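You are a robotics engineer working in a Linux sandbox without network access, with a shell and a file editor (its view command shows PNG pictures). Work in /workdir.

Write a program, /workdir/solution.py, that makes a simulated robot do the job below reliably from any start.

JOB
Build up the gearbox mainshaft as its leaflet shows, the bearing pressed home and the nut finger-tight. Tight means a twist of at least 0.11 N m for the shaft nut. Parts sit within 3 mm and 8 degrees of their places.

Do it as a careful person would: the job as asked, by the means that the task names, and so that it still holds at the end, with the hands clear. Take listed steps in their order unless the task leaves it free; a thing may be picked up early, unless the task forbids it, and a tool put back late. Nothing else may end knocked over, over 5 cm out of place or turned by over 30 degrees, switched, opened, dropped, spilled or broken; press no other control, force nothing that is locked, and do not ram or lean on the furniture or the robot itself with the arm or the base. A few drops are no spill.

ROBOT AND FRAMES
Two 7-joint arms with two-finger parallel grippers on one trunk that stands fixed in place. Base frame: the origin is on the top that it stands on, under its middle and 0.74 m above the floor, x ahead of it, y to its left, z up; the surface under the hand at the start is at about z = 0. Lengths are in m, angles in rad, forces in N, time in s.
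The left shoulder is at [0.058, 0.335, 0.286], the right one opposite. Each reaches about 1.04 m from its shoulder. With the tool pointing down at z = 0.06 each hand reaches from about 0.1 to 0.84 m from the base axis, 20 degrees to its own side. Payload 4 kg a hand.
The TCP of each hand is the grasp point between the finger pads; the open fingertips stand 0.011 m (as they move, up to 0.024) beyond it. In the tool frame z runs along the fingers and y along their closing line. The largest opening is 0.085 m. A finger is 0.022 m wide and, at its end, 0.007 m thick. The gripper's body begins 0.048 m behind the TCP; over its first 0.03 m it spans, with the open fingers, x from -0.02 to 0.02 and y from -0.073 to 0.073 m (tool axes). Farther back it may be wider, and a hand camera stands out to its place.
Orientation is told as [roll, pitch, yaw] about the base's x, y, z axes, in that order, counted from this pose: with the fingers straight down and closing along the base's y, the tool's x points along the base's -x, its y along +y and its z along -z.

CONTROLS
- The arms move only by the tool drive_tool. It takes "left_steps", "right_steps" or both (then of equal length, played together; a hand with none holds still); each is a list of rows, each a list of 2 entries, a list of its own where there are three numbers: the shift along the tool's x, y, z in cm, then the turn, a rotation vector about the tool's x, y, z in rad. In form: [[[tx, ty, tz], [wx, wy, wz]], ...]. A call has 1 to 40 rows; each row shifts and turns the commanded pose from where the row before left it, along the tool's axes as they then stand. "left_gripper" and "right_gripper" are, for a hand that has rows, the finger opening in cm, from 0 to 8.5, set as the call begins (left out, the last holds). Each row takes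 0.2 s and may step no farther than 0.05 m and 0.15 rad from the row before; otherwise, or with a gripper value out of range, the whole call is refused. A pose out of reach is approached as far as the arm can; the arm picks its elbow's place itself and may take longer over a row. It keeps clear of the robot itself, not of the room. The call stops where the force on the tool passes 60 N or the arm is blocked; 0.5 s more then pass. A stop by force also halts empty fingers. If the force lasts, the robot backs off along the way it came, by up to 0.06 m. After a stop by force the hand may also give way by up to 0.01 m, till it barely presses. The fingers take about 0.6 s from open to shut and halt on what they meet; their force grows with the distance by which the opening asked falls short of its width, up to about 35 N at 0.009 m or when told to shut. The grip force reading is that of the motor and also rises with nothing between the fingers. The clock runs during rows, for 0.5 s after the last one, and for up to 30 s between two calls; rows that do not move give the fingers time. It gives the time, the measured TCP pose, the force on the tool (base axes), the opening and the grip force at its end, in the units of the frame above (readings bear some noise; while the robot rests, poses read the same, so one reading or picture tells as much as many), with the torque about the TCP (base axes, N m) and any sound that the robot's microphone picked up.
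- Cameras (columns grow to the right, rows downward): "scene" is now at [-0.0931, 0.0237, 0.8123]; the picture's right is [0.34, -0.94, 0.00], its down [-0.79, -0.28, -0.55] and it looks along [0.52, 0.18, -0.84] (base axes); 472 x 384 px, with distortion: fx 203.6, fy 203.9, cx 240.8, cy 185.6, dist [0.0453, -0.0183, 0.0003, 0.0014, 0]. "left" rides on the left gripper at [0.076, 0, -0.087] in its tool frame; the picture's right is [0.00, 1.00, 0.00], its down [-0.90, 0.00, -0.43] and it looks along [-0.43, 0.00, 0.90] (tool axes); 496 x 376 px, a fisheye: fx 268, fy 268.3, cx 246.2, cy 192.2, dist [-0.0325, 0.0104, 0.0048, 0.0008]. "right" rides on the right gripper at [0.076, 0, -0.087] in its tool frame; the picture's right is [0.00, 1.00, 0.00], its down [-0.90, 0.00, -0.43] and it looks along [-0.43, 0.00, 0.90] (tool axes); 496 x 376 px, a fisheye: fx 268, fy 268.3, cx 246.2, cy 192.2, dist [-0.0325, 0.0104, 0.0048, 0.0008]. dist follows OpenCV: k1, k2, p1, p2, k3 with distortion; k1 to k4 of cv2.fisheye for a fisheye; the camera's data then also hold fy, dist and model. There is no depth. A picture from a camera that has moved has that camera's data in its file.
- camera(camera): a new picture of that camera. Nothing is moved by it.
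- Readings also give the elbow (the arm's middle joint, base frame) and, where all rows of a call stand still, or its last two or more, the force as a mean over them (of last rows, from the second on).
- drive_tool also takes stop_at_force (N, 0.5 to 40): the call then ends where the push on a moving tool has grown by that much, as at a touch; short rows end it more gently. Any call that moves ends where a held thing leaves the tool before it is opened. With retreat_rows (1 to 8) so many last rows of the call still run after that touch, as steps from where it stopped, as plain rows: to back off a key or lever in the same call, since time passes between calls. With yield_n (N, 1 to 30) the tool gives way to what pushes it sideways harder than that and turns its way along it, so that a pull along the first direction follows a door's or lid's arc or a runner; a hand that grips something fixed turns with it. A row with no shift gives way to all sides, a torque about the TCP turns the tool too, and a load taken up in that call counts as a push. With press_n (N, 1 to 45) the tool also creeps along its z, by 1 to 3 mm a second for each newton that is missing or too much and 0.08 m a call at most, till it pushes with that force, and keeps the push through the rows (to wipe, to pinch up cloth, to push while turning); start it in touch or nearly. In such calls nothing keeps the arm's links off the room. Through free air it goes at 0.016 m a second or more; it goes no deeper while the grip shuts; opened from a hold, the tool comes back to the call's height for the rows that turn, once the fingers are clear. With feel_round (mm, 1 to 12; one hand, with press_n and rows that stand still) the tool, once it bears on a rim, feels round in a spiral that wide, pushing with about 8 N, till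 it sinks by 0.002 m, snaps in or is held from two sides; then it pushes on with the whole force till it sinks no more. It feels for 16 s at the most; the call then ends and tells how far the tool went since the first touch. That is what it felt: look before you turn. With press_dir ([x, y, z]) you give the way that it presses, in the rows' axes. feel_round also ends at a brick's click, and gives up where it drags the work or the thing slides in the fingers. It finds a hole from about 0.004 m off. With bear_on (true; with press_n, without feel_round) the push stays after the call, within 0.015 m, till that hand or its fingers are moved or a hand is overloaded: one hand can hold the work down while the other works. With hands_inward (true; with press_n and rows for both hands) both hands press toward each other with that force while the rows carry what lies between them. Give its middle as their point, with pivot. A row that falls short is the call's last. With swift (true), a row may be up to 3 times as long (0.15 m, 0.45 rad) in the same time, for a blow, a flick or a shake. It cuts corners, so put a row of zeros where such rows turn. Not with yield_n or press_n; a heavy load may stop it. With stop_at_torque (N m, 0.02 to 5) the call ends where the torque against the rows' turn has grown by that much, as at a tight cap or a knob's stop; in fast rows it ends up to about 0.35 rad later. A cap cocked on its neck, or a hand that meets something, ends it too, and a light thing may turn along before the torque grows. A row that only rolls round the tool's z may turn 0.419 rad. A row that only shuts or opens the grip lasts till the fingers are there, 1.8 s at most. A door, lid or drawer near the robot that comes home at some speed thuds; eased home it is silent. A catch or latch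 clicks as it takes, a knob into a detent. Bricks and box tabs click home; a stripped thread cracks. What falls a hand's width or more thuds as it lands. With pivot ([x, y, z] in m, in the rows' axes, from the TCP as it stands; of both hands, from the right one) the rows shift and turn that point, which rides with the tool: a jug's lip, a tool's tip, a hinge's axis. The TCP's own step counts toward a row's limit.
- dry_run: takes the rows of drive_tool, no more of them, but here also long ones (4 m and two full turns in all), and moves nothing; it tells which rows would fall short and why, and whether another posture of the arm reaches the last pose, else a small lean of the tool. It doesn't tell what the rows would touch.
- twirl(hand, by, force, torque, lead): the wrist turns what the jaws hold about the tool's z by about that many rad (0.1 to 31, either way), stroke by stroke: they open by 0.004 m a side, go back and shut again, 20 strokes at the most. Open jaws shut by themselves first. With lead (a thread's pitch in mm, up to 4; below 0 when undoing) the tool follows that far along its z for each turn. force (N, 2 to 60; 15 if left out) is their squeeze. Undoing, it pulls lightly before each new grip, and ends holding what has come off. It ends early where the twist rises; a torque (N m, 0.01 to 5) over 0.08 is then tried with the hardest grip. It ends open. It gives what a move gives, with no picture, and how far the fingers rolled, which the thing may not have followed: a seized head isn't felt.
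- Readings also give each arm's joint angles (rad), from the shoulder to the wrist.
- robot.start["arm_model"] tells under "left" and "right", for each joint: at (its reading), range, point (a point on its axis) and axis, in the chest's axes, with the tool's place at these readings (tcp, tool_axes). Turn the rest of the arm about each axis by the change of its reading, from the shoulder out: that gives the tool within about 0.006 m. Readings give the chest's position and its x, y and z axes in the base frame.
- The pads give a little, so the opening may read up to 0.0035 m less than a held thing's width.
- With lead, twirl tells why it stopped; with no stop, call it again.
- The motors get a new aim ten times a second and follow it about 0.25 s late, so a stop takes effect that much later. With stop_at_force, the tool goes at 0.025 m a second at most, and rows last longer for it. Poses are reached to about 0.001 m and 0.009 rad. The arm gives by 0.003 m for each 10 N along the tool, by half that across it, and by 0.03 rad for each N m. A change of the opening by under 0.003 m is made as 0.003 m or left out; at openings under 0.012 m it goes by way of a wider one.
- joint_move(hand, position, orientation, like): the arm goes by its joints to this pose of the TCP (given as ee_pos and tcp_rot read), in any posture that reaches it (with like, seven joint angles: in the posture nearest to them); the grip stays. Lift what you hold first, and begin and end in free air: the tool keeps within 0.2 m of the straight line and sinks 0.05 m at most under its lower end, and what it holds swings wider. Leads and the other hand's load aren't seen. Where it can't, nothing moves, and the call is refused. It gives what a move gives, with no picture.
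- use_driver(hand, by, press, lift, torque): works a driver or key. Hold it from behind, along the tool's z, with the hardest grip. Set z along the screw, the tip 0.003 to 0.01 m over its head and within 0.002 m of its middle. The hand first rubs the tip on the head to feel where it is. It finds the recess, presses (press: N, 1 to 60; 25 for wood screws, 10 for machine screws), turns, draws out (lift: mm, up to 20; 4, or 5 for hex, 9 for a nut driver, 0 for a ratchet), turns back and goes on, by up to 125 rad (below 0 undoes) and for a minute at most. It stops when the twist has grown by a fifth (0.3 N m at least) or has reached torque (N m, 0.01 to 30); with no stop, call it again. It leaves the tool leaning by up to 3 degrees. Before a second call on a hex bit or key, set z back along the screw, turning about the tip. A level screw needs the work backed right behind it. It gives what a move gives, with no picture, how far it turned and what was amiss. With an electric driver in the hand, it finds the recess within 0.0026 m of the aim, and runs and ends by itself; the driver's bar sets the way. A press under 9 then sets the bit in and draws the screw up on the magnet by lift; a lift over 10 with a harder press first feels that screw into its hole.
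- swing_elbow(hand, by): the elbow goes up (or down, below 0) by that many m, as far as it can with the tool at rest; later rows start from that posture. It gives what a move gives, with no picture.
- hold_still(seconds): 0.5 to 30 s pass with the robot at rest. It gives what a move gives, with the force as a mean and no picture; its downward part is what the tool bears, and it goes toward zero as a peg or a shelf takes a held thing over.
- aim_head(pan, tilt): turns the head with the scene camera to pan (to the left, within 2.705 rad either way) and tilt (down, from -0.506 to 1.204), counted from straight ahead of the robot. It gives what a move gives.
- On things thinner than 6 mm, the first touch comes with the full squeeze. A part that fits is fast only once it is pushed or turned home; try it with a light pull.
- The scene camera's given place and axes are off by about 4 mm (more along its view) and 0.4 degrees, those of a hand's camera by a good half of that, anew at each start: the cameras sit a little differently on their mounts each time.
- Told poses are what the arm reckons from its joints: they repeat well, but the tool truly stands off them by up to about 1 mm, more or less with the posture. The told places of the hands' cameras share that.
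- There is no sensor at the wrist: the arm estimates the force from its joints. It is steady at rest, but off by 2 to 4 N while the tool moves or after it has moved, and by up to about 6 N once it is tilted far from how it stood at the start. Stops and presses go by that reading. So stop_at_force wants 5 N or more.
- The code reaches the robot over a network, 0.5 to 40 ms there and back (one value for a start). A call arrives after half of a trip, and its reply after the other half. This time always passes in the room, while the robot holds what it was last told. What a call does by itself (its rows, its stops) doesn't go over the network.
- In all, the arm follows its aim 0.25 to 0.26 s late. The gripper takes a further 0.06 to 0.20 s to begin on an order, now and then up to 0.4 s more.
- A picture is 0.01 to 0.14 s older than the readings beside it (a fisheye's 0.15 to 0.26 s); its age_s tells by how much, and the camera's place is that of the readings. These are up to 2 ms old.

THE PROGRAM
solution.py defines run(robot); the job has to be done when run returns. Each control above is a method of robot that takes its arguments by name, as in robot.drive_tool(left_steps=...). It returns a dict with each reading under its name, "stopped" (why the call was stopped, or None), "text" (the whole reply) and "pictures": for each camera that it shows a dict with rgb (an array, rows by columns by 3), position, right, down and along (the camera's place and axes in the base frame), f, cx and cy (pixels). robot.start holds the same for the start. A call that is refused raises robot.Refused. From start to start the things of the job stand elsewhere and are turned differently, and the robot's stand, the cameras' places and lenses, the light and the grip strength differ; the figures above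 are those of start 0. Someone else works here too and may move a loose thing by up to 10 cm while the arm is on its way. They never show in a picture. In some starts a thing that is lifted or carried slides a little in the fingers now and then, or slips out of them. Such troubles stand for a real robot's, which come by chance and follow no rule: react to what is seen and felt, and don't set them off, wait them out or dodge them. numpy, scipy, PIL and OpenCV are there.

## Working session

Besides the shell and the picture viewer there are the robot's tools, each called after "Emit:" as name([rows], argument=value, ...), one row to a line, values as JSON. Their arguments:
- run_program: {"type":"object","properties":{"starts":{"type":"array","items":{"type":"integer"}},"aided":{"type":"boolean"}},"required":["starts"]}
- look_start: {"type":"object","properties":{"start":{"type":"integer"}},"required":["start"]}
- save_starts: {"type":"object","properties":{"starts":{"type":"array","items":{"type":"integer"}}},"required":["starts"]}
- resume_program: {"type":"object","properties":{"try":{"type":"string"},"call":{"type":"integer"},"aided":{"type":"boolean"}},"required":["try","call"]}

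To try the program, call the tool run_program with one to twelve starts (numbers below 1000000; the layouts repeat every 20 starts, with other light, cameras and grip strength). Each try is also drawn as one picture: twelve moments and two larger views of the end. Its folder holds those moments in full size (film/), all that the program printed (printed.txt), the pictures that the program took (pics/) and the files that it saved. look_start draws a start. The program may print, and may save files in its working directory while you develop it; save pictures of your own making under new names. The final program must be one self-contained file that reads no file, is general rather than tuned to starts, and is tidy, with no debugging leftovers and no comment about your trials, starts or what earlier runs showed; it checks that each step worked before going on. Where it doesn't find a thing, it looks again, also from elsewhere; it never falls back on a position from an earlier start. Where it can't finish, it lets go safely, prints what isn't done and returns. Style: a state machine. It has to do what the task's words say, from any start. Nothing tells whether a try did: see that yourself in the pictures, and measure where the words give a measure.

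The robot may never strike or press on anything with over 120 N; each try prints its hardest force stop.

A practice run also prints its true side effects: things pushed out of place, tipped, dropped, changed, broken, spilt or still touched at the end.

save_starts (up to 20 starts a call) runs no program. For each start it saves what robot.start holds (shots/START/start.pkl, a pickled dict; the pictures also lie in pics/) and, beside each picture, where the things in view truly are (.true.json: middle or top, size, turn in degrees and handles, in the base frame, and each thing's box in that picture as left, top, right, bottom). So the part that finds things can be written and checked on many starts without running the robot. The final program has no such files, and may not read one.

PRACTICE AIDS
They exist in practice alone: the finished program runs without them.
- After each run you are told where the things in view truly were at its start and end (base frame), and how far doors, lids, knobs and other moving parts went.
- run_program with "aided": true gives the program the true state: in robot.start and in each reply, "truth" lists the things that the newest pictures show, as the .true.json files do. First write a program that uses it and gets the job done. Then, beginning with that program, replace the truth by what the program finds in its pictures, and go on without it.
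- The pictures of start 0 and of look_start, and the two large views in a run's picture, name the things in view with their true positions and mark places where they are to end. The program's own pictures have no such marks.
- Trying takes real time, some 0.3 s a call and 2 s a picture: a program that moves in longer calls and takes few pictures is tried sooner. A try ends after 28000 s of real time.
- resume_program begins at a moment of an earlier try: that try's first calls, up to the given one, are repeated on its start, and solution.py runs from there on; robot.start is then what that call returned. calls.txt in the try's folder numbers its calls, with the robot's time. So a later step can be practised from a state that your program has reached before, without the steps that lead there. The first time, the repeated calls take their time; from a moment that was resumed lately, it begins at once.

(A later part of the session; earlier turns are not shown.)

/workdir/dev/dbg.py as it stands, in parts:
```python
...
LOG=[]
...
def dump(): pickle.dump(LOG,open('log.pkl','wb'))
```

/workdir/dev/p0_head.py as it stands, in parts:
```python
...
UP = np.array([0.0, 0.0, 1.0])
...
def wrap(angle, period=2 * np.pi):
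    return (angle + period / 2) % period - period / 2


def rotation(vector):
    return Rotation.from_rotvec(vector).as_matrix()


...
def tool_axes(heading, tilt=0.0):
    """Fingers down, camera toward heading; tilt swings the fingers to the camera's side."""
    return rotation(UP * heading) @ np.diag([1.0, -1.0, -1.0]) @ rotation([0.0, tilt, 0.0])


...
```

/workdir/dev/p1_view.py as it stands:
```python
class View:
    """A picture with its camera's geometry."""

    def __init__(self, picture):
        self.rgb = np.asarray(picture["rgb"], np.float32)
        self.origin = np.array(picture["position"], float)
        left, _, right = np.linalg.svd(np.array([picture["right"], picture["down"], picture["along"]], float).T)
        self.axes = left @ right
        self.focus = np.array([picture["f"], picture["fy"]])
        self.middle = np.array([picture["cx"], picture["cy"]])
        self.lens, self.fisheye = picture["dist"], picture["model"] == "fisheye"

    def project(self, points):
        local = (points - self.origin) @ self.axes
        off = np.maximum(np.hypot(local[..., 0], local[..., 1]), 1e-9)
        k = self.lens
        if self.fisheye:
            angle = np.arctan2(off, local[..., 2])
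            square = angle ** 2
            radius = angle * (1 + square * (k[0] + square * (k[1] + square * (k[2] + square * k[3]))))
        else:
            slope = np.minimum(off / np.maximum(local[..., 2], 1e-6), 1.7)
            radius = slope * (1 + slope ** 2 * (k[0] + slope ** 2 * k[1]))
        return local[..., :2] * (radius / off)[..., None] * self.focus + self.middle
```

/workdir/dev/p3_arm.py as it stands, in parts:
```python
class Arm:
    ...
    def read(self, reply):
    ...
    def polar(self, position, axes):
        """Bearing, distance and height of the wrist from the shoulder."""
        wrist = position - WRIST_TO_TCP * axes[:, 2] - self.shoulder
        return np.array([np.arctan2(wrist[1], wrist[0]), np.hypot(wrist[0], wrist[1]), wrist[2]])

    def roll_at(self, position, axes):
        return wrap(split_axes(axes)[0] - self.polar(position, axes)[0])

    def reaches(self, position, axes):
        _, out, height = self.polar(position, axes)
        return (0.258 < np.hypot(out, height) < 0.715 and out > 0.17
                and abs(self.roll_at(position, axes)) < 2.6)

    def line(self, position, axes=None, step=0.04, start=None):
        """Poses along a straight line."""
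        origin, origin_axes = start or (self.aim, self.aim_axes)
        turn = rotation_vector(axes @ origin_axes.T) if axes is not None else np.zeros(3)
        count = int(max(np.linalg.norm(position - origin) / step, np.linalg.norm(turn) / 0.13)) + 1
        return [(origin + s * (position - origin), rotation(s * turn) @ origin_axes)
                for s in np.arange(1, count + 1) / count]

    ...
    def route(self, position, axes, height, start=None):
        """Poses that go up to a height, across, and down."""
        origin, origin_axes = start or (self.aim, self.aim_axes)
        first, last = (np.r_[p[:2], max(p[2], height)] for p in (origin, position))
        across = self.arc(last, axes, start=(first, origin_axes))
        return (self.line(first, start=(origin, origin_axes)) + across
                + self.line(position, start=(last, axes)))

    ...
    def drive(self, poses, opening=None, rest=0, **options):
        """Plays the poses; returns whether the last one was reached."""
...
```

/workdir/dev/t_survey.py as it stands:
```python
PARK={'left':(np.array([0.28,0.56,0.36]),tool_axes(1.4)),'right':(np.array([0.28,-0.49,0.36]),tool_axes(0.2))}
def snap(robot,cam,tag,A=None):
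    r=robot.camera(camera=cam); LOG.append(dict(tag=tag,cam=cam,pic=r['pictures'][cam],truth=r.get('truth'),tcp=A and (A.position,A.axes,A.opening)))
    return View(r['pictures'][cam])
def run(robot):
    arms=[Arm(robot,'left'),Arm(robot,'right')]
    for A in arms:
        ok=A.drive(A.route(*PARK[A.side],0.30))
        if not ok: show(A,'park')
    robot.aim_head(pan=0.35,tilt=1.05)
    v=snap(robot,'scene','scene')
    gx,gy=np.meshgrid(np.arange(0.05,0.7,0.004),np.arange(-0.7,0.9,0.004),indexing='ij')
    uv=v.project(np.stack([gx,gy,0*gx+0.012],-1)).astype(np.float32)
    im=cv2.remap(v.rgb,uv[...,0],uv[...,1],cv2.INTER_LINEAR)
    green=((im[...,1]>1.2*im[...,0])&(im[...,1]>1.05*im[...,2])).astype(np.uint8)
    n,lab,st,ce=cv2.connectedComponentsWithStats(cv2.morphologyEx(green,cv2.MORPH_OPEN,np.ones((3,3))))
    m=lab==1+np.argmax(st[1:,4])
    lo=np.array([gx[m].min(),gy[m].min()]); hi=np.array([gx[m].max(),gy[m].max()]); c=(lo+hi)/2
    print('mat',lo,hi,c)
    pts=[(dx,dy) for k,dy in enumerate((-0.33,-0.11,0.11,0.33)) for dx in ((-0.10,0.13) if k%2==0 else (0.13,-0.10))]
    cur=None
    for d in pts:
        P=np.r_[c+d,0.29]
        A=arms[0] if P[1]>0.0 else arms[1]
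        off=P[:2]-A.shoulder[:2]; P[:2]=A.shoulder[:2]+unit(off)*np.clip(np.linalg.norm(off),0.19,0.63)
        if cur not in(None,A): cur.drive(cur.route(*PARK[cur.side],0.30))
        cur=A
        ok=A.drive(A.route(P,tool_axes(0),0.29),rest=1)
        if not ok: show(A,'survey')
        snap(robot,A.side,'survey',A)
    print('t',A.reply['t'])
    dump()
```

View /workdir/pics/m.png

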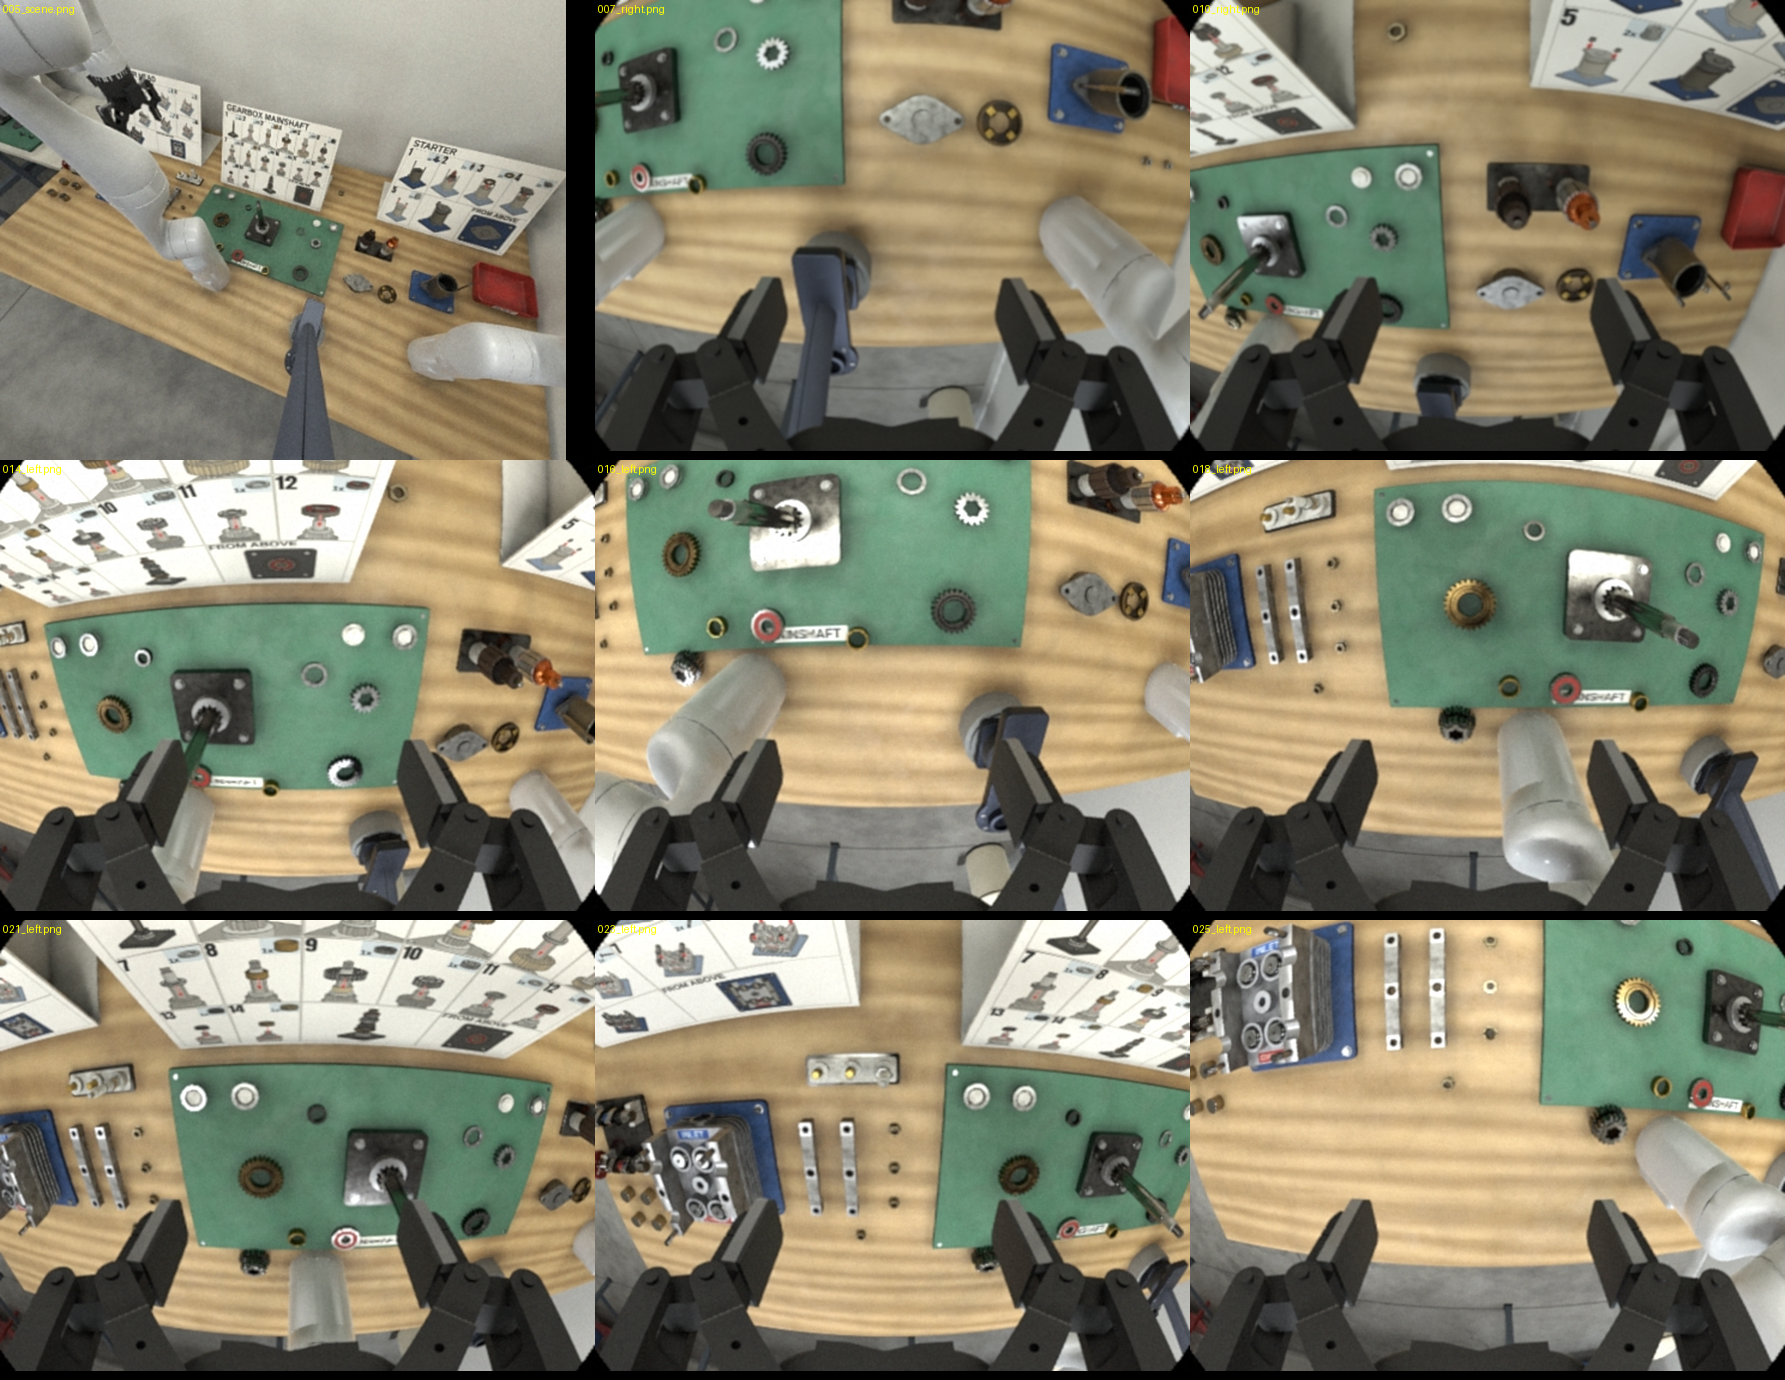

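```bash
cd /workdir; python - <<'E'
s=open('dev/t_survey.py').read()
s=s.replace("    print('t',A.reply['t'])\n    dump()\n","")
s+='''
    T={}
    for e in LOG:
        for t in e['truth']:
            k=[k for k in T if k[0]==t['name'] and np.linalg.norm(np.array(k[1])-t['centre'])<0.004]
            if not k: T[(t['name'],tuple(t['centre']))]=t
    T=list(T.values())
    S=np.array([round((c[0]+0.011-0.015)/0.05)*0.05+0.015,round(c[1]/0.05-0.1)*0.05,0.196])
    parts=[t for t in T if t['name'] in NAMES]
    hand=[[x,y,z] for x in(-.02,.02) for y in np.linspace(-.073,.073,9) for z in(-.078,-.045)]+[[x,y,z] for x in(-.011,.011) for y in(-.05,.05) for z in(-.02,.011)]
    hand+=[[.076+.025*a,.025*b,-.087+.025*cc] for a in(-1,0,1) for b in(-1,1) for cc in(-1,0,1)]+[[.05*np.cos(a),.05*np.sin(a),z] for a in np.arange(8)*np.pi/4 for z in np.arange(-.3,-.08,.03)]
    hand=np.array(hand)
    def clear(P,R):
        H=P+hand@R.T; d=[np.where(H[:,2]<0.21,np.linalg.norm(H[:,:2]-S[:2],axis=1)-0.025,1).min()]
        for b,r in(((0.06,0.33),0.06),((0.06,-0.33),0.06),((0,0),0.07)): d.append(np.linalg.norm(H[:,:2]-b,axis=1).min()-r)
        for t in T:
            if t['foot_top_z'][1]<0.04 or t['name']=='gearbox mainshaft' or 'size' not in t: continue
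            q=np.abs((H-t['centre'])@rotation(UP*np.radians(t['yaw']))); sz=np.array(t['size'])/2
            if 'leaflet' in t['name']:
                q[:,1]+=sz[1]*np.clip(H[:,2]/0.265,0,1)
            d.append(np.linalg.norm(np.maximum(q-sz,0),axis=1).min())
        return min(d)
    def use(A):
        nonlocal cur
        if cur is not A: cur.drive(cur.route(*PARK[cur.side],0.30)); cur=A
    def go(A,poses,tag):
        ok=A.drive(poses,rest=1)
        if not ok: print('fail',tag,(A.reply['stopped'] or A.reply['text'][:0]), [l for l in A.reply['text'].split('\\n') if 'reach' in l])
        snap(robot,A.side,tag,A); return ok
    A=arms[0]; use(A)
    b=A.polar(S,tool_axes(0))[0]
    for k,h in enumerate((-2.2,-0.7,0.8,2.3)):
        go(A,A.route(S+UP*0.05,tool_axes(b+h),0.246),('tip',S))
    R=tool_axes(b+1.5)
    for d,z in((-0.076,0.246),(0.044,0.225),(0.0,0.30)):
        if A.reaches(np.r_[S[:2],z]+d*R[:,0],R): go(A,A.route(np.r_[S[:2],z]+d*R[:,0],R,0.22),('tip2',S))
    for t in sorted(parts,key=lambda t:-t['centre'][1]):
        P=np.r_[t['centre'][:2],t['foot_top_z'][1]+0.05]
        opts=[]
        for A in arms:
            for h in np.arange(12)*np.pi/6:
                for tilt in (0,0.3,-0.3,0.6,-0.6):
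                    R=tool_axes(h,tilt); Q=P-UP*0.05-0.05*R[:,2]
                    if A.reaches(Q,R) and A.reaches(Q+UP*0.2,R):
                        cl=min(clear(Q+UP*z,R) for z in(0,0.06,0.12))
                        if cl>0.008: opts.append((min(cl,0.03)-0.1*abs(tilt)+0.012*(A is cur)-0.002*abs(A.roll_at(Q,R)-A.roll),A,h,R,Q,tilt))
        if not opts: print('no look',t['name'],t['centre']); continue
        opts.sort(key=lambda o:-o[0]); _,A,h,R,Q,tilt=opts[0]; use(A)
        if not go(A,A.route(Q,R,0.28),('hover',t)): continue
        B=Q-0.07*R[:,0]
        if A.reaches(B,R) and min(clear(Q+s*(B-Q),R) for s in(.3,.6,1))>0.008:
            go(A,A.line(B),('top',t))
        o2=[o for o in opts if o[1] is A and o[5]==0 and abs(wrap(o[2]-h))>1.5]
        if o2:
            _,_,h2,R2,Q2,_=o2[0]
            free=tilt==0 and min(clear(Q,tool_axes(a)) for a in np.arange(12)*np.pi/6)>0.008
            go(A,A.route(Q2,R2,Q2[2] if free else 0.28),('hover2',t))
    print(len(parts),'t',A.reply['t'],S)
    dump()
NAMES=['thrust collar','bronze bush','large golden gear','double sliding gear','black gear','small splined gear','ball bearing','seal sleeve','shaft nut']
'''
open('dev/t_data.py','w').write(s)
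E
cat dev/p0_head.py dev/p1_view.py dev/p3_arm.py dev/dbg.py dev/t_data.py > solution.py; python -c "import ast;ast.parse(open('solution.py').read())"
```

```text
(no output)
```

Emit:
run_program(starts=[41,43], aided=true)

```text
start 41: the program ran to its end; ended at 175 s after 88 calls; force stops 0; side effects: none; picture: runs/012_start41/film.png
truly, at the start (base frame, m): thrust collar middle [0.36, 0.485, 0.022], turned -90.0 degrees; bronze bush middle [0.149, 0.363, 0.02], turned 39.0 degrees; large golden gear middle [0.25, 0.41, 0.019], turned -118.0 degrees; thrust collar middle [0.36, 0.423, 0.022], turned -90.0 degrees; double sliding gear middle [0.094, 0.43, 0.02], turned -2.0 degrees; thrust collar middle [0.308, 0.122, 0.015], turned -119.0 degrees; bronze bush middle [0.126, 0.183, 0.02], turned 77.0 degrees; black gear middle [0.159, 0.073, 0.019], turned 131.0 degrees; small splined gear middle [0.279, 0.057, 0.019], turned 155.0 degrees; thrust collar middle [0.36, 0.015, 0.022], turned -90.0 degrees; seal sleeve middle [0.336, 0.34, 0.017], turned 161.0 degrees; ball bearing middle [0.145, 0.292, 0.018], turned -167.0 degrees; shaft nut middle [0.533, 0.027, 0.006], turned -117.0 degrees; burnt armature middle [0.34, -0.104, 0.06], turned -90.0 degrees; new armature middle [0.34, -0.176, 0.06], turned -90.0 degrees; spark plug middle [0.387, 0.592, 0.048], turned -90.0 degrees
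truly, at the end (base frame, m): thrust collar middle [0.36, 0.485, 0.022], turned -90.0 degrees; bronze bush middle [0.149, 0.363, 0.02], turned 39.0 degrees; large golden gear middle [0.25, 0.41, 0.019], turned -118.0 degrees; thrust collar middle [0.36, 0.423, 0.022], turned -90.0 degrees; double sliding gear middle [0.094, 0.43, 0.02], turned -2.0 degrees; thrust collar middle [0.308, 0.122, 0.015], turned -119.0 degrees; bronze bush middle [0.126, 0.183, 0.02], turned 77.0 degrees; black gear middle [0.159, 0.073, 0.019], turned 131.0 degrees; small splined gear middle [0.279, 0.057, 0.019], turned 155.0 degrees; thrust collar middle [0.36, 0.015, 0.022], turned -90.0 degrees; seal sleeve middle [0.336, 0.34, 0.017], turned 161.0 degrees; ball bearing middle [0.145, 0.292, 0.018], turned -167.0 degrees; shaft nut middle [0.533, 0.027, 0.006], turned -117.0 degrees; burnt armature middle [0.34, -0.104, 0.06], turned -90.0 degrees; armature stand middle [0.34, -0.14, 0.015], turned -90.0 degrees; new armature middle [0.34, -0.176, 0.06], turned -90.0 degrees
mat [ 0.114 -0.016] [0.386 0.508] [0.25  0.246]
13 t 175.1 [0.265 0.25  0.196]

start 43: the program ran to its end; ended at 195 s after 98 calls; force stops 0; side effects: none; picture: runs/012_start43/film.png
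truly, at the start (base frame, m): thrust collar middle [0.358, 0.244, 0.015], turned -104.0 degrees; bronze bush middle [0.291, -0.085, 0.02], turned 156.0 degrees; large golden gear middle [0.194, 0.139, 0.019], turned -151.0 degrees; thrust collar middle [0.41, 0.223, 0.022], turned -90.0 degrees; double sliding gear middle [0.278, 0.34, 0.02], turned 5.0 degrees; thrust collar middle [0.358, -0.163, 0.015], turned -93.0 degrees; bronze bush middle [0.373, -0.054, 0.02], turned -53.0 degrees; black gear middle [0.143, -0.046, 0.014], turned -88.0 degrees; small splined gear middle [0.293, 0.185, 0.019], turned 47.0 degrees; thrust collar middle [0.41, -0.185, 0.022], turned -90.0 degrees; seal sleeve middle [0.297, -0.163, 0.017], turned -133.0 degrees; ball bearing middle [0.217, 0.261, 0.018], turned -148.0 degrees; shaft nut middle [0.313, -0.294, 0.006], turned 170.0 degrees; burnt armature middle [0.39, -0.304, 0.06], turned -90.0 degrees; gearbox mainshaft middle [0.315, 0.05, 0.104], turned -90.0 degrees; mainshaft leaflet middle [0.571, -0.001, 0.133], turned -90.0 degrees
truly, at the end (base frame, m): thrust collar middle [0.358, 0.244, 0.015], turned -104.0 degrees; bronze bush middle [0.291, -0.085, 0.02], turned 156.0 degrees; large golden gear middle [0.194, 0.139, 0.019], turned -151.0 degrees; thrust collar middle [0.41, 0.223, 0.022], turned -90.0 degrees; double sliding gear middle [0.278, 0.34, 0.02], turned 5.0 degrees; thrust collar middle [0.358, -0.163, 0.015], turned -93.0 degrees; bronze bush middle [0.373, -0.054, 0.02], turned -53.0 degrees; black gear middle [0.143, -0.046, 0.014], turned -88.0 degrees; small splined gear middle [0.359, 0.177, 0.019], turned 44.0 degrees; thrust collar middle [0.41, -0.185, 0.022], turned -90.0 degrees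; seal sleeve middle [0.297, -0.163, 0.017], turned -133.0 degrees; ball bearing middle [0.217, 0.261, 0.018], turned -148.0 degrees; shaft nut middle [0.313, -0.294, 0.006], turned 170.0 degrees; burnt armature middle [0.39, -0.304, 0.06], turned -90.0 degrees; end cover middle [0.245, -0.31, 0.014], turned -90.0 degrees; armature stand middle [0.39, -0.34, 0.015], turned -90.0 degrees
mat [ 0.166 -0.216] [0.442 0.336] [0.304 0.06 ]
13 t 195.4 [0.315 0.05  0.196]
```

```bash
ls /workdir/runs; df -h /workdir | tail -1; du -sh /workdir/runs/012*
```

```text
002_start1
003_start3
004_start3
005_start3
006_start0
007_start0
008_start2
009_start2
010_start2
011_start20
011_start21
011_start22
011_start23
012_start41
012_start43
/dev/vda        252G  1.7G   80G   3% /
39M	/workdir/runs/012_start41
42M	/workdir/runs/012_start43
```

Emit:
run_program(starts=[40,44,45,46,47,48,49,50,51], aided=true)

```text
start 40: the program ran to its end; ended at 196 s after 96 calls; force stops 0; side effects: none; picture: runs/013_start40/film.png
truly, at the start (base frame, m): thrust collar middle [0.46, 0.485, 0.022], turned -90.0 degrees; bronze bush middle [0.522, 0.426, 0.008], turned 58.0 degrees; large golden gear middle [0.368, 0.401, 0.019], turned -160.0 degrees; thrust collar middle [0.378, 0.475, 0.015], turned -94.0 degrees; double sliding gear middle [0.245, 0.312, 0.029], turned 92.0 degrees; thrust collar middle [0.445, 0.163, 0.015], turned -79.0 degrees; bronze bush middle [0.377, -0.068, 0.008], turned 41.0 degrees; black gear middle [0.381, 0.065, 0.019], turned -11.0 degrees; small splined gear middle [0.454, 0.229, 0.019], turned -95.0 degrees; thrust collar middle [0.459, 0.014, 0.022], turned -94.0 degrees; seal sleeve middle [0.217, 0.224, 0.017],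 turned 89.0 degrees; ball bearing middle [0.25, 0.151, 0.018], turned -57.0 degrees; shaft nut middle [0.274, 0.221, 0.018], turned 153.0 degrees; spark plug middle [0.487, 0.592, 0.048], turned -90.0 degrees; burnt armature middle [0.44, -0.104, 0.06], turned -90.0 degrees; carrier nut middle [0.41, 0.58, 0.006], turned -90.0 degrees
truly, at the end (base frame, m): thrust collar middle [0.46, 0.485, 0.022], turned -90.0 degrees; bronze bush middle [0.522, 0.426, 0.008], turned 58.0 degrees; large golden gear middle [0.368, 0.401, 0.019], turned -160.0 degrees; thrust collar middle [0.378, 0.475, 0.015], turned -94.0 degrees; double sliding gear middle [0.245, 0.312, 0.029], turned 92.0 degrees; thrust collar middle [0.445, 0.163, 0.015], turned -79.0 degrees; bronze bush middle [0.377, -0.068, 0.008], turned 41.0 degrees; black gear middle [0.381, 0.065, 0.019], turned -11.0 degrees; small splined gear middle [0.454, 0.229, 0.019], turned -95.0 degrees; thrust collar middle [0.459, 0.014, 0.022], turned -94.0 degrees; seal sleeve middle [0.217, 0.224, 0.017], turned 89.0 degrees; ball bearing middle [0.25, 0.151, 0.018], turned -57.0 degrees; shaft nut middle [0.274, 0.221, 0.018], turned 153.0 degrees; burnt armature middle [0.44, -0.104, 0.06], turned -90.0 degrees; end cover middle [0.295, -0.11, 0.014], turned -90.0 degrees; armature stand middle [0.44, -0.14, 0.015], turned -90.0 degrees
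mat [ 0.218 -0.02 ] [0.486 0.508] [0.352 0.244]
13 t 196.2 [0.365 0.25  0.196]

start 44: the program ran to its end; ended at 173 s after 92 calls; force stops 0; side effects: none; picture: runs/013_start44/film.png
truly, at the start (base frame, m): thrust collar middle [0.264, 0.404, 0.015], turned -126.0 degrees; bronze bush middle [0.418, 0.401, 0.008], turned 45.0 degrees; large golden gear middle [0.187, 0.505, 0.019], turned 165.0 degrees; thrust collar middle [0.263, 0.469, 0.015], turned -80.0 degrees; double sliding gear middle [0.381, 0.329, 0.029], turned -134.0 degrees; thrust collar middle [0.36, 0.127, 0.022], turned -90.0 degrees; bronze bush middle [0.2, 0.412, 0.02], turned 32.0 degrees; black gear middle [0.283, 0.156, 0.019], turned -10.0 degrees; small splined gear middle [0.175, 0.102, 0.019], turned 3.0 degrees; thrust collar middle [0.36, 0.065, 0.022], turned -90.0 degrees; seal sleeve middle [0.345, 0.216, 0.017], turned 52.0 degrees; ball bearing middle [0.107, 0.417, 0.014], turned 163.0 degrees; shaft nut middle [0.191, 0.199, 0.018], turned -162.0 degrees; burnt armature middle [0.34, -0.054, 0.06], turned -90.0 degrees; mainshaft leaflet middle [0.571, 0.282, 0.133], turned -90.0 degrees; spark plug middle [0.387, 0.642, 0.048], turned -90.0 degrees
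truly, at the end (base frame, m): thrust collar middle [0.264, 0.404, 0.015], turned -126.0 degrees; bronze bush middle [0.418, 0.401, 0.008], turned 45.0 degrees; large golden gear middle [0.187, 0.505, 0.019], turned 165.0 degrees; thrust collar middle [0.263, 0.469, 0.015], turned -80.0 degrees; double sliding gear middle [0.381, 0.329, 0.029], turned -134.0 degrees; thrust collar middle [0.36, 0.127, 0.022], turned -90.0 degrees; bronze bush middle [0.2, 0.412, 0.02], turned 32.0 degrees; black gear middle [0.283, 0.156, 0.019], turned -10.0 degrees; small splined gear middle [0.175, 0.102, 0.019], turned 3.0 degrees; thrust collar middle [0.36, 0.065, 0.022], turned -90.0 degrees; seal sleeve middle [0.345, 0.216, 0.017], turned 52.0 degrees; ball bearing middle [0.107, 0.417, 0.014], turned 163.0 degrees; shaft nut middle [0.191, 0.199, 0.018], turned -162.0 degrees; burnt armature middle [0.34, -0.054, 0.06], turned -90.0 degrees; armature stand middle [0.34, -0.09, 0.015], turned -90.0 degrees; new armature middle [0.34, -0.126, 0.06], turned -90.0 degrees
mat [0.118 0.036] [0.386 0.56 ] [0.252 0.298]
13 t 173.0 [0.265 0.3   0.196]

start 45: the program ran to its end; ended at 162 s after 89 calls; force stops 0; side effects: none; picture: runs/013_start45/film.png
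truly, at the start (base frame, m): thrust collar middle [0.262, 0.487, 0.015], turned -112.0 degrees; bronze bush middle [0.343, 0.193, 0.02], turned 116.0 degrees; large golden gear middle [0.139, 0.516, 0.019], turned -94.0 degrees; thrust collar middle [0.36, 0.473, 0.022], turned -90.0 degrees; double sliding gear middle [0.31, 0.594, 0.022], turned 3.0 degrees; thrust collar middle [0.36, 0.127, 0.022], turned -90.0 degrees; bronze bush middle [0.156, 0.051, 0.02], turned -14.0 degrees; black gear middle [0.232, 0.123, 0.019], turned 71.0 degrees; small splined gear middle [0.223, 0.411, 0.019], turned 77.0 degrees; thrust collar middle [0.315, 0.067, 0.015], turned -84.0 degrees; seal sleeve middle [0.493, 0.009, 0.005], turned -159.0 degrees; ball bearing middle [0.373, 0.379, 0.018], turned -130.0 degrees; shaft nut middle [0.153, 0.372, 0.018], turned -27.0 degrees; spark plug middle [0.387, 0.642, 0.048], turned -90.0 degrees; dowel pin middle [0.387, 0.68, 0.021], turned -90.0 degrees; burnt armature middle [0.34, -0.054, 0.06], turned -90.0 degrees
truly, at the end (base frame, m): thrust collar middle [0.262, 0.487, 0.015], turned -112.0 degrees; bronze bush middle [0.343, 0.193, 0.02], turned 116.0 degrees; large golden gear middle [0.139, 0.516, 0.019], turned -94.0 degrees; thrust collar middle [0.36, 0.473, 0.022], turned -90.0 degrees; thrust collar middle [0.36, 0.127, 0.022], turned -90.0 degrees; bronze bush middle [0.156, 0.051, 0.02], turned -14.0 degrees; black gear middle [0.232, 0.123, 0.019], turned 71.0 degrees; small splined gear middle [0.223, 0.411, 0.019], turned 77.0 degrees; thrust collar middle [0.315, 0.067, 0.015], turned -84.0 degrees; seal sleeve middle [0.493, 0.009, 0.005], turned -159.0 degrees; ball bearing middle [0.373, 0.379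, 0.018], turned -130.0 degrees; burnt armature middle [0.34, -0.054, 0.06], turned -90.0 degrees; armature stand middle [0.34, -0.09, 0.015], turned -90.0 degrees; new armature middle [0.34, -0.126, 0.06], turned -90.0 degrees; mainshaft leaflet middle [0.549, 0.28, 0.133], turned -87.0 degrees; starter motor leaflet middle [0.559, -0.285, 0.133], turned -90.0 degrees
mat [0.126 0.036] [0.402 0.576] [0.264 0.306]
13 t 162.3 [0.265 0.3   0.196]

start 46: the program ran to its end; ended at 193 s after 104 calls; force stops 0; side effects: none; picture: runs/013_start46/film.png
truly, at the start (base frame, m): thrust collar middle [0.35, 0.409, 0.015], turned -83.0 degrees; bronze bush middle [0.332, 0.508, 0.008], turned 6.0 degrees; large golden gear middle [0.329, 0.338, 0.019], turned 159.0 degrees; thrust collar middle [0.41, 0.373, 0.022], turned -90.0 degrees; double sliding gear middle [0.387, 0.085, 0.029], turned -91.0 degrees; thrust collar middle [0.356, 0.004, 0.015], turned -54.0 degrees; bronze bush middle [0.469, 0.06, 0.008], turned -156.0 degrees; black gear middle [0.149, 0.153, 0.015], turned 153.0 degrees; small splined gear middle [0.151, 0.022, 0.014], turned 30.0 degrees; thrust collar middle [0.41, -0.035, 0.022], turned -90.0 degrees; seal sleeve middle [0.475, 0.347, 0.005], turned -50.0 degrees; ball bearing middle [0.189, 0.289, 0.018], turned -149.0 degrees; shaft nut middle [0.252, 0.022, 0.018], turned -83.0 degrees; spark plug middle [0.437, 0.542, 0.048], turned -90.0 degrees; dowel pin middle [0.437, 0.58, 0.021], turned -90.0 degrees; burnt armature middle [0.39, -0.154, 0.06], turned -90.0 degrees
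truly, at the end (base frame, m): thrust collar middle [0.35, 0.409, 0.015], turned -83.0 degrees; bronze bush middle [0.332, 0.508, 0.008], turned 6.0 degrees; large golden gear middle [0.329, 0.338, 0.019], turned 159.0 degrees; thrust collar middle [0.41, 0.373, 0.022], turned -90.0 degrees; double sliding gear middle [0.387, 0.085, 0.029], turned -91.0 degrees; thrust collar middle [0.356, 0.004, 0.015], turned -54.0 degrees; bronze bush middle [0.469, 0.06, 0.008], turned -156.0 degrees; black gear middle [0.149, 0.153, 0.015], turned 153.0 degrees; small splined gear middle [0.151, 0.022, 0.014], turned 30.0 degrees; thrust collar middle [0.41, -0.035, 0.022], turned -90.0 degrees; seal sleeve middle [0.475, 0.347, 0.005], turned -50.0 degrees; ball bearing middle [0.189, 0.289, 0.018], turned -149.0 degrees; shaft nut middle [0.252, 0.022, 0.018], turned -83.0 degrees; burnt armature middle [0.39, -0.154, 0.06], turned -90.0 degrees; armature stand middle [0.39, -0.19, 0.015], turned -90.0 degrees; new armature middle [0.39, -0.226, 0.06], turned -90.0 degrees
mat [ 0.17  -0.072] [0.442 0.456] [0.306 0.192]
fail ('hover2', {'name': 'ball bearing', 'centre': [0.189, 0.289, 0.018], 'size': [0.042, 0.042, 0.011], 'yaw': -149.0, 'tilt': 0, 'foot_top_z': [0.012, 0.023]})  ['right hand out of reach, approached as far as the arm can: row 37 (row 37: the arm would meet the other arm; short by 0.013 m and 0.0 rad)']
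13 t 192.9 [0.315 0.2   0.196]

start 47: the program ran to its end; ended at 207 s after 107 calls; force stops 0; side effects: none; picture: runs/013_start47/film.png
truly, at the start (base frame, m): thrust collar middle [0.341, 0.234, 0.015], turned -116.0 degrees; bronze bush middle [0.147, 0.108, 0.013], turned -91.0 degrees; large golden gear middle [0.14, 0.174, 0.014], turned -129.0 degrees; thrust collar middle [0.308, 0.175, 0.015], turned -69.0 degrees; double sliding gear middle [0.33, -0.082, 0.029], turned -180.0 degrees; thrust collar middle [0.412, -0.068, 0.015], turned -92.0 degrees; bronze bush middle [0.482, -0.218, 0.008], turned 54.0 degrees; black gear middle [0.341, -0.17, 0.019], turned -96.0 degrees; small splined gear middle [0.222, -0.18, 0.019], turned 43.0 degrees; thrust collar middle [0.41, -0.185, 0.022], turned -90.0 degrees; seal sleeve middle [0.228, -0.114, 0.017], turned 118.0 degrees; ball bearing middle [0.21, -0.038, 0.018], turned -7.0 degrees; shaft nut middle [0.328, -0.28, 0.006], turned 80.0 degrees; mainshaft leaflet middle [0.606, 0.117, 0.133], turned -86.0 degrees; burnt armature middle [0.39, -0.304, 0.06], turned -90.0 degrees; gearbox mainshaft middle [0.315, 0.05, 0.104], turned -90.0 degrees
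truly, at the end (base frame, m): thrust collar middle [0.341, 0.234, 0.015], turned -116.0 degrees; bronze bush middle [0.147, 0.108, 0.013], turned -91.0 degrees; large golden gear middle [0.14, 0.174, 0.014], turned -129.0 degrees; thrust collar middle [0.308, 0.175, 0.015], turned -69.0 degrees; double sliding gear middle [0.33, -0.082, 0.029], turned -180.0 degrees; thrust collar middle [0.412, -0.068, 0.015], turned -92.0 degrees; bronze bush middle [0.482, -0.218, 0.008], turned 54.0 degrees; black gear middle [0.341, -0.17, 0.019], turned -96.0 degrees; small splined gear middle [0.222, -0.18, 0.019], turned 43.0 degrees; thrust collar middle [0.41, -0.185, 0.022], turned -90.0 degrees; seal sleeve middle [0.228, -0.114, 0.017], turned 118.0 degrees; ball bearing middle [0.21, -0.038, 0.018], turned -7.0 degrees; shaft nut middle [0.328, -0.28, 0.006], turned 80.0 degrees; burnt armature middle [0.39, -0.304, 0.06], turned -90.0 degrees; end cover middle [0.245, -0.31, 0.014], turned -90.0 degrees; armature stand middle [0.39, -0.34, 0.015], turned -90.0 degrees
mat [ 0.162 -0.216] [0.434 0.312] [0.298 0.048]
13 t 206.9 [0.315 0.05  0.196]

start 48: the program ran to its end; ended at 187 s after 96 calls; force stops 0; side effects: none; picture: runs/013_start48/film.png
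truly, at the start (base frame, m): thrust collar middle [0.268, 0.113, 0.015], turned -130.0 degrees; bronze bush middle [0.116, -0.024, 0.02], turned 49.0 degrees; large golden gear middle [0.08, 0.167, 0.007], turned -108.0 degrees; thrust collar middle [0.313, 0.208, 0.015], turned -58.0 degrees; double sliding gear middle [0.173, 0.182, 0.029], turned 169.0 degrees; thrust collar middle [0.299, -0.218, 0.015], turned -81.0 degrees; bronze bush middle [0.435, 0.131, 0.008], turned 89.0 degrees; black gear middle [0.289, -0.146, 0.019], turned -116.0 degrees; small splined gear middle [0.183, -0.118, 0.019], turned 75.0 degrees; thrust collar middle [0.36, -0.235, 0.022], turned -90.0 degrees; seal sleeve middle [0.388, -0.047, 0.017], turned 156.0 degrees; ball bearing middle [0.273, 0.275, 0.016], turned -174.0 degrees; shaft nut middle [0.192, -0.185, 0.018], turned -100.0 degrees; spark plug middle [0.387, 0.342, 0.048], turned -90.0 degrees; dowel pin middle [0.387, 0.38, 0.021], turned -90.0 degrees; pin stand middle [0.387, 0.38, 0.012], turned -90.0 degrees
truly, at the end (base frame, m): thrust collar middle [0.268, 0.113, 0.015], turned -130.0 degrees; bronze bush middle [0.116, -0.024, 0.02], turned 49.0 degrees; large golden gear middle [0.08, 0.167, 0.007], turned -108.0 degrees; thrust collar middle [0.313, 0.208, 0.015], turned -58.0 degrees; double sliding gear middle [0.201, 0.102, 0.029], turned 165.0 degrees; thrust collar middle [0.299, -0.218, 0.015], turned -81.0 degrees; bronze bush middle [0.435, 0.131, 0.008], turned 89.0 degrees; black gear middle [0.289, -0.146, 0.019], turned -116.0 degrees; small splined gear middle [0.183, -0.118, 0.019], turned 75.0 degrees; thrust collar middle [0.36, -0.235, 0.022], turned -90.0 degrees; seal sleeve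 middle [0.388, -0.047, 0.017], turned 156.0 degrees; ball bearing middle [0.273, 0.275, 0.016], turned -174.0 degrees; shaft nut middle [0.192, -0.185, 0.018], turned -100.0 degrees; burnt armature middle [0.34, -0.354, 0.06], turned -90.0 degrees; armature stand middle [0.34, -0.39, 0.015], turned -90.0 degrees; new armature middle [0.34, -0.426, 0.06], turned -90.0 degrees
mat [ 0.118 -0.264] [0.394 0.268] [0.256 0.002]
13 t 186.7 [0.265 0.    0.196]

start 49: the program ran to its end; ended at 164 s after 88 calls; force stops 0; side effects: none; picture: runs/013_start49/film.png
truly, at the start (base frame, m): thrust collar middle [0.36, 0.485, 0.022], turned -90.0 degrees; bronze bush middle [0.116, 0.142, 0.02], turned 73.0 degrees; large golden gear middle [0.444, 0.519, 0.007], turned -109.0 degrees; thrust collar middle [0.294, 0.344, 0.015], turned -66.0 degrees; double sliding gear middle [0.149, 0.235, 0.029], turned -157.0 degrees; thrust collar middle [0.296, 0.017, 0.015], turned -88.0 degrees; bronze bush middle [0.096, 0.082, 0.008], turned 110.0 degrees; black gear middle [0.283, 0.13, 0.019], turned 133.0 degrees; small splined gear middle [0.19, 0.105, 0.019], turned 165.0 degrees; thrust collar middle [0.362, 0.103, 0.019], turned -92.0 degrees; seal sleeve middle [0.358, 0.293, 0.017], turned -44.0 degrees; ball bearing middle [0.193, 0.443, 0.018], turned 140.0 degrees; shaft nut middle [0.267, 0.438, 0.018], turned -35.0 degrees; spark plug middle [0.387, 0.592, 0.048], turned -90.0 degrees; dowel pin middle [0.387, 0.63, 0.021], turned -90.0 degrees; burnt armature middle [0.34, -0.104, 0.06], turned -90.0 degrees
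truly, at the end (base frame, m): thrust collar middle [0.36, 0.485, 0.022], turned -90.0 degrees; bronze bush middle [0.116, 0.142, 0.02], turned 73.0 degrees; large golden gear middle [0.444, 0.519, 0.007], turned -109.0 degrees; thrust collar middle [0.294, 0.344, 0.015], turned -66.0 degrees; double sliding gear middle [0.149, 0.235, 0.029], turned -157.0 degrees; thrust collar middle [0.296, 0.017, 0.015], turned -88.0 degrees; bronze bush middle [0.096, 0.082, 0.008], turned 110.0 degrees; black gear middle [0.283, 0.13, 0.019], turned 133.0 degrees; small splined gear middle [0.19, 0.105, 0.019], turned 165.0 degrees; thrust collar middle [0.362, 0.103, 0.019], turned -92.0 degrees; seal sleeve middle [0.358, 0.293, 0.017], turned -44.0 degrees; shaft nut middle [0.267, 0.438, 0.018], turned -35.0 degrees; burnt armature middle [0.34, -0.104, 0.06], turned -90.0 degrees; end cover middle [0.195, -0.11, 0.014], turned -90.0 degrees; armature stand middle [0.34, -0.14, 0.015], turned -90.0 degrees; new armature middle [0.34, -0.176, 0.06], turned -90.0 degrees
mat [ 0.11  -0.016] [0.386 0.516] [0.248 0.25 ]
fail ('hover2', {'name': 'double sliding gear', 'centre': [0.149, 0.235, 0.029], 'size': [0.05, 0.05, 0.034], 'yaw': -157.0, 'tilt': 0, 'foot_top_z': [0.012, 0.046]})  ['right hand out of reach, approached as far as the arm can: row 13 (row 13: the arm would meet the other arm; short by 0.0 m and 0.14 rad)']
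13 t 164.2 [0.265 0.25  0.196]

start 50: the program ran to its end; ended at 183 s after 97 calls; force stops 0; side effects: none; picture: runs/013_start50/film.png
truly, at the start (base frame, m): thrust collar middle [0.46, 0.485, 0.022], turned -90.0 degrees; bronze bush middle [0.297, 0.341, 0.02], turned -78.0 degrees; large golden gear middle [0.346, 0.404, 0.019], turned -6.0 degrees; thrust collar middle [0.418, 0.423, 0.015], turned -89.0 degrees; double sliding gear middle [0.518, 0.446, 0.02], turned -96.0 degrees; thrust collar middle [0.375, 0.055, 0.015], turned -64.0 degrees; bronze bush middle [0.432, 0.349, 0.02], turned -37.0 degrees; black gear middle [0.521, -0.055, 0.007], turned 5.0 degrees; small splined gear middle [0.527, 0.106, 0.007], turned 10.0 degrees; thrust collar middle [0.46, 0.015, 0.022], turned -90.0 degrees; seal sleeve middle [0.14, 0.316, 0.005], turned 4.0 degrees; ball bearing middle [0.527, 0.284, 0.006], turned -104.0 degrees; shaft nut middle [0.349, 0.113, 0.018], turned -55.0 degrees; burnt armature middle [0.44, -0.104, 0.06], turned -90.0 degrees; gearbox mainshaft middle [0.365, 0.25, 0.104], turned -90.0 degrees; mainshaft leaflet middle [0.668, 0.221, 0.133], turned -89.0 degrees
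truly, at the end (base frame, m): thrust collar middle [0.46, 0.485, 0.022], turned -90.0 degrees; bronze bush middle [0.297, 0.341, 0.02], turned -78.0 degrees; large golden gear middle [0.346, 0.404, 0.019], turned -6.0 degrees; double sliding gear middle [0.518, 0.446, 0.02], turned -96.0 degrees; thrust collar middle [0.375, 0.055, 0.015], turned -64.0 degrees; bronze bush middle [0.432, 0.349, 0.02], turned -37.0 degrees; black gear middle [0.521, -0.055, 0.007], turned 5.0 degrees; small splined gear middle [0.527, 0.106, 0.007], turned 10.0 degrees; thrust collar middle [0.46, 0.015, 0.022], turned -90.0 degrees; seal sleeve middle [0.14, 0.316, 0.005], turned 4.0 degrees; ball bearing middle [0.527, 0.284, 0.006], turned -104.0 degrees; shaft nut middle [0.349, 0.113, 0.018], turned -55.0 degrees; burnt armature middle [0.44, -0.104, 0.06], turned -90.0 degrees; armature stand middle [0.44, -0.14, 0.015], turned -90.0 degrees; new armature middle [0.44, -0.176, 0.06], turned -90.0 degrees; end cover middle [0.295, -0.11, 0.014], turned -90.0 degrees
mat [ 0.218 -0.008] [0.506 0.52 ] [0.362 0.256]
13 t 182.8 [0.365 0.25  0.196]

start 51: the program ran to its end; ended at 171 s after 98 calls; force stops 0; side effects: none; picture: runs/013_start51/film.png
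truly, at the start (base frame, m): thrust collar middle [0.317, 0.472, 0.015], turned -99.0 degrees; bronze bush middle [0.145, 0.19, 0.008], turned 67.0 degrees; large golden gear middle [0.305, 0.559, 0.013], turned -84.0 degrees; thrust collar middle [0.41, 0.423, 0.022], turned -90.0 degrees; double sliding gear middle [0.268, 0.095, 0.029], turned -12.0 degrees; thrust collar middle [0.361, 0.029, 0.015], turned -84.0 degrees; bronze bush middle [0.28, 0.031, 0.02], turned 52.0 degrees; black gear middle [0.411, 0.15, 0.019], turned -103.0 degrees; small splined gear middle [0.211, 0.224, 0.019], turned 71.0 degrees; thrust collar middle [0.41, 0.016, 0.022], turned -88.0 degrees; seal sleeve middle [0.283, 0.366, 0.017], turned 114.0 degrees; ball bearing middle [0.36, 0.365, 0.018], turned 94.0 degrees; shaft nut middle [0.086, 0.247, 0.006], turned -144.0 degrees; burnt armature middle [0.39, -0.104, 0.06], turned -90.0 degrees; mainshaft leaflet middle [0.598, 0.312, 0.133], turned -95.0 degrees; spark plug middle [0.437, 0.592, 0.048], turned -90.0 degrees
truly, at the end (base frame, m): thrust collar middle [0.317, 0.472, 0.015], turned -99.0 degrees; bronze bush middle [0.145, 0.19, 0.008], turned 67.0 degrees; large golden gear middle [0.305, 0.559, 0.013], turned -84.0 degrees; thrust collar middle [0.41, 0.423, 0.022], turned -90.0 degrees; double sliding gear middle [0.268, 0.095, 0.029], turned -12.0 degrees; thrust collar middle [0.361, 0.029, 0.015], turned -84.0 degrees; bronze bush middle [0.28, 0.031, 0.02], turned 52.0 degrees; black gear middle [0.411, 0.15, 0.019], turned -103.0 degrees; small splined gear middle [0.211, 0.224, 0.019], turned 71.0 degrees; thrust collar middle [0.41, 0.016, 0.022], turned -88.0 degrees; seal sleeve middle [0.283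, 0.366, 0.017], turned 114.0 degrees; ball bearing middle [0.36, 0.365, 0.018], turned 94.0 degrees; shaft nut middle [0.086, 0.247, 0.006], turned -144.0 degrees; burnt armature middle [0.39, -0.104, 0.06], turned -90.0 degrees; armature stand middle [0.39, -0.14, 0.015], turned -90.0 degrees; new armature middle [0.39, -0.176, 0.06], turned -90.0 degrees
mat [ 0.17  -0.012] [0.45  0.528] [0.31  0.258]
13 t 171.3 [0.315 0.25  0.196]
```

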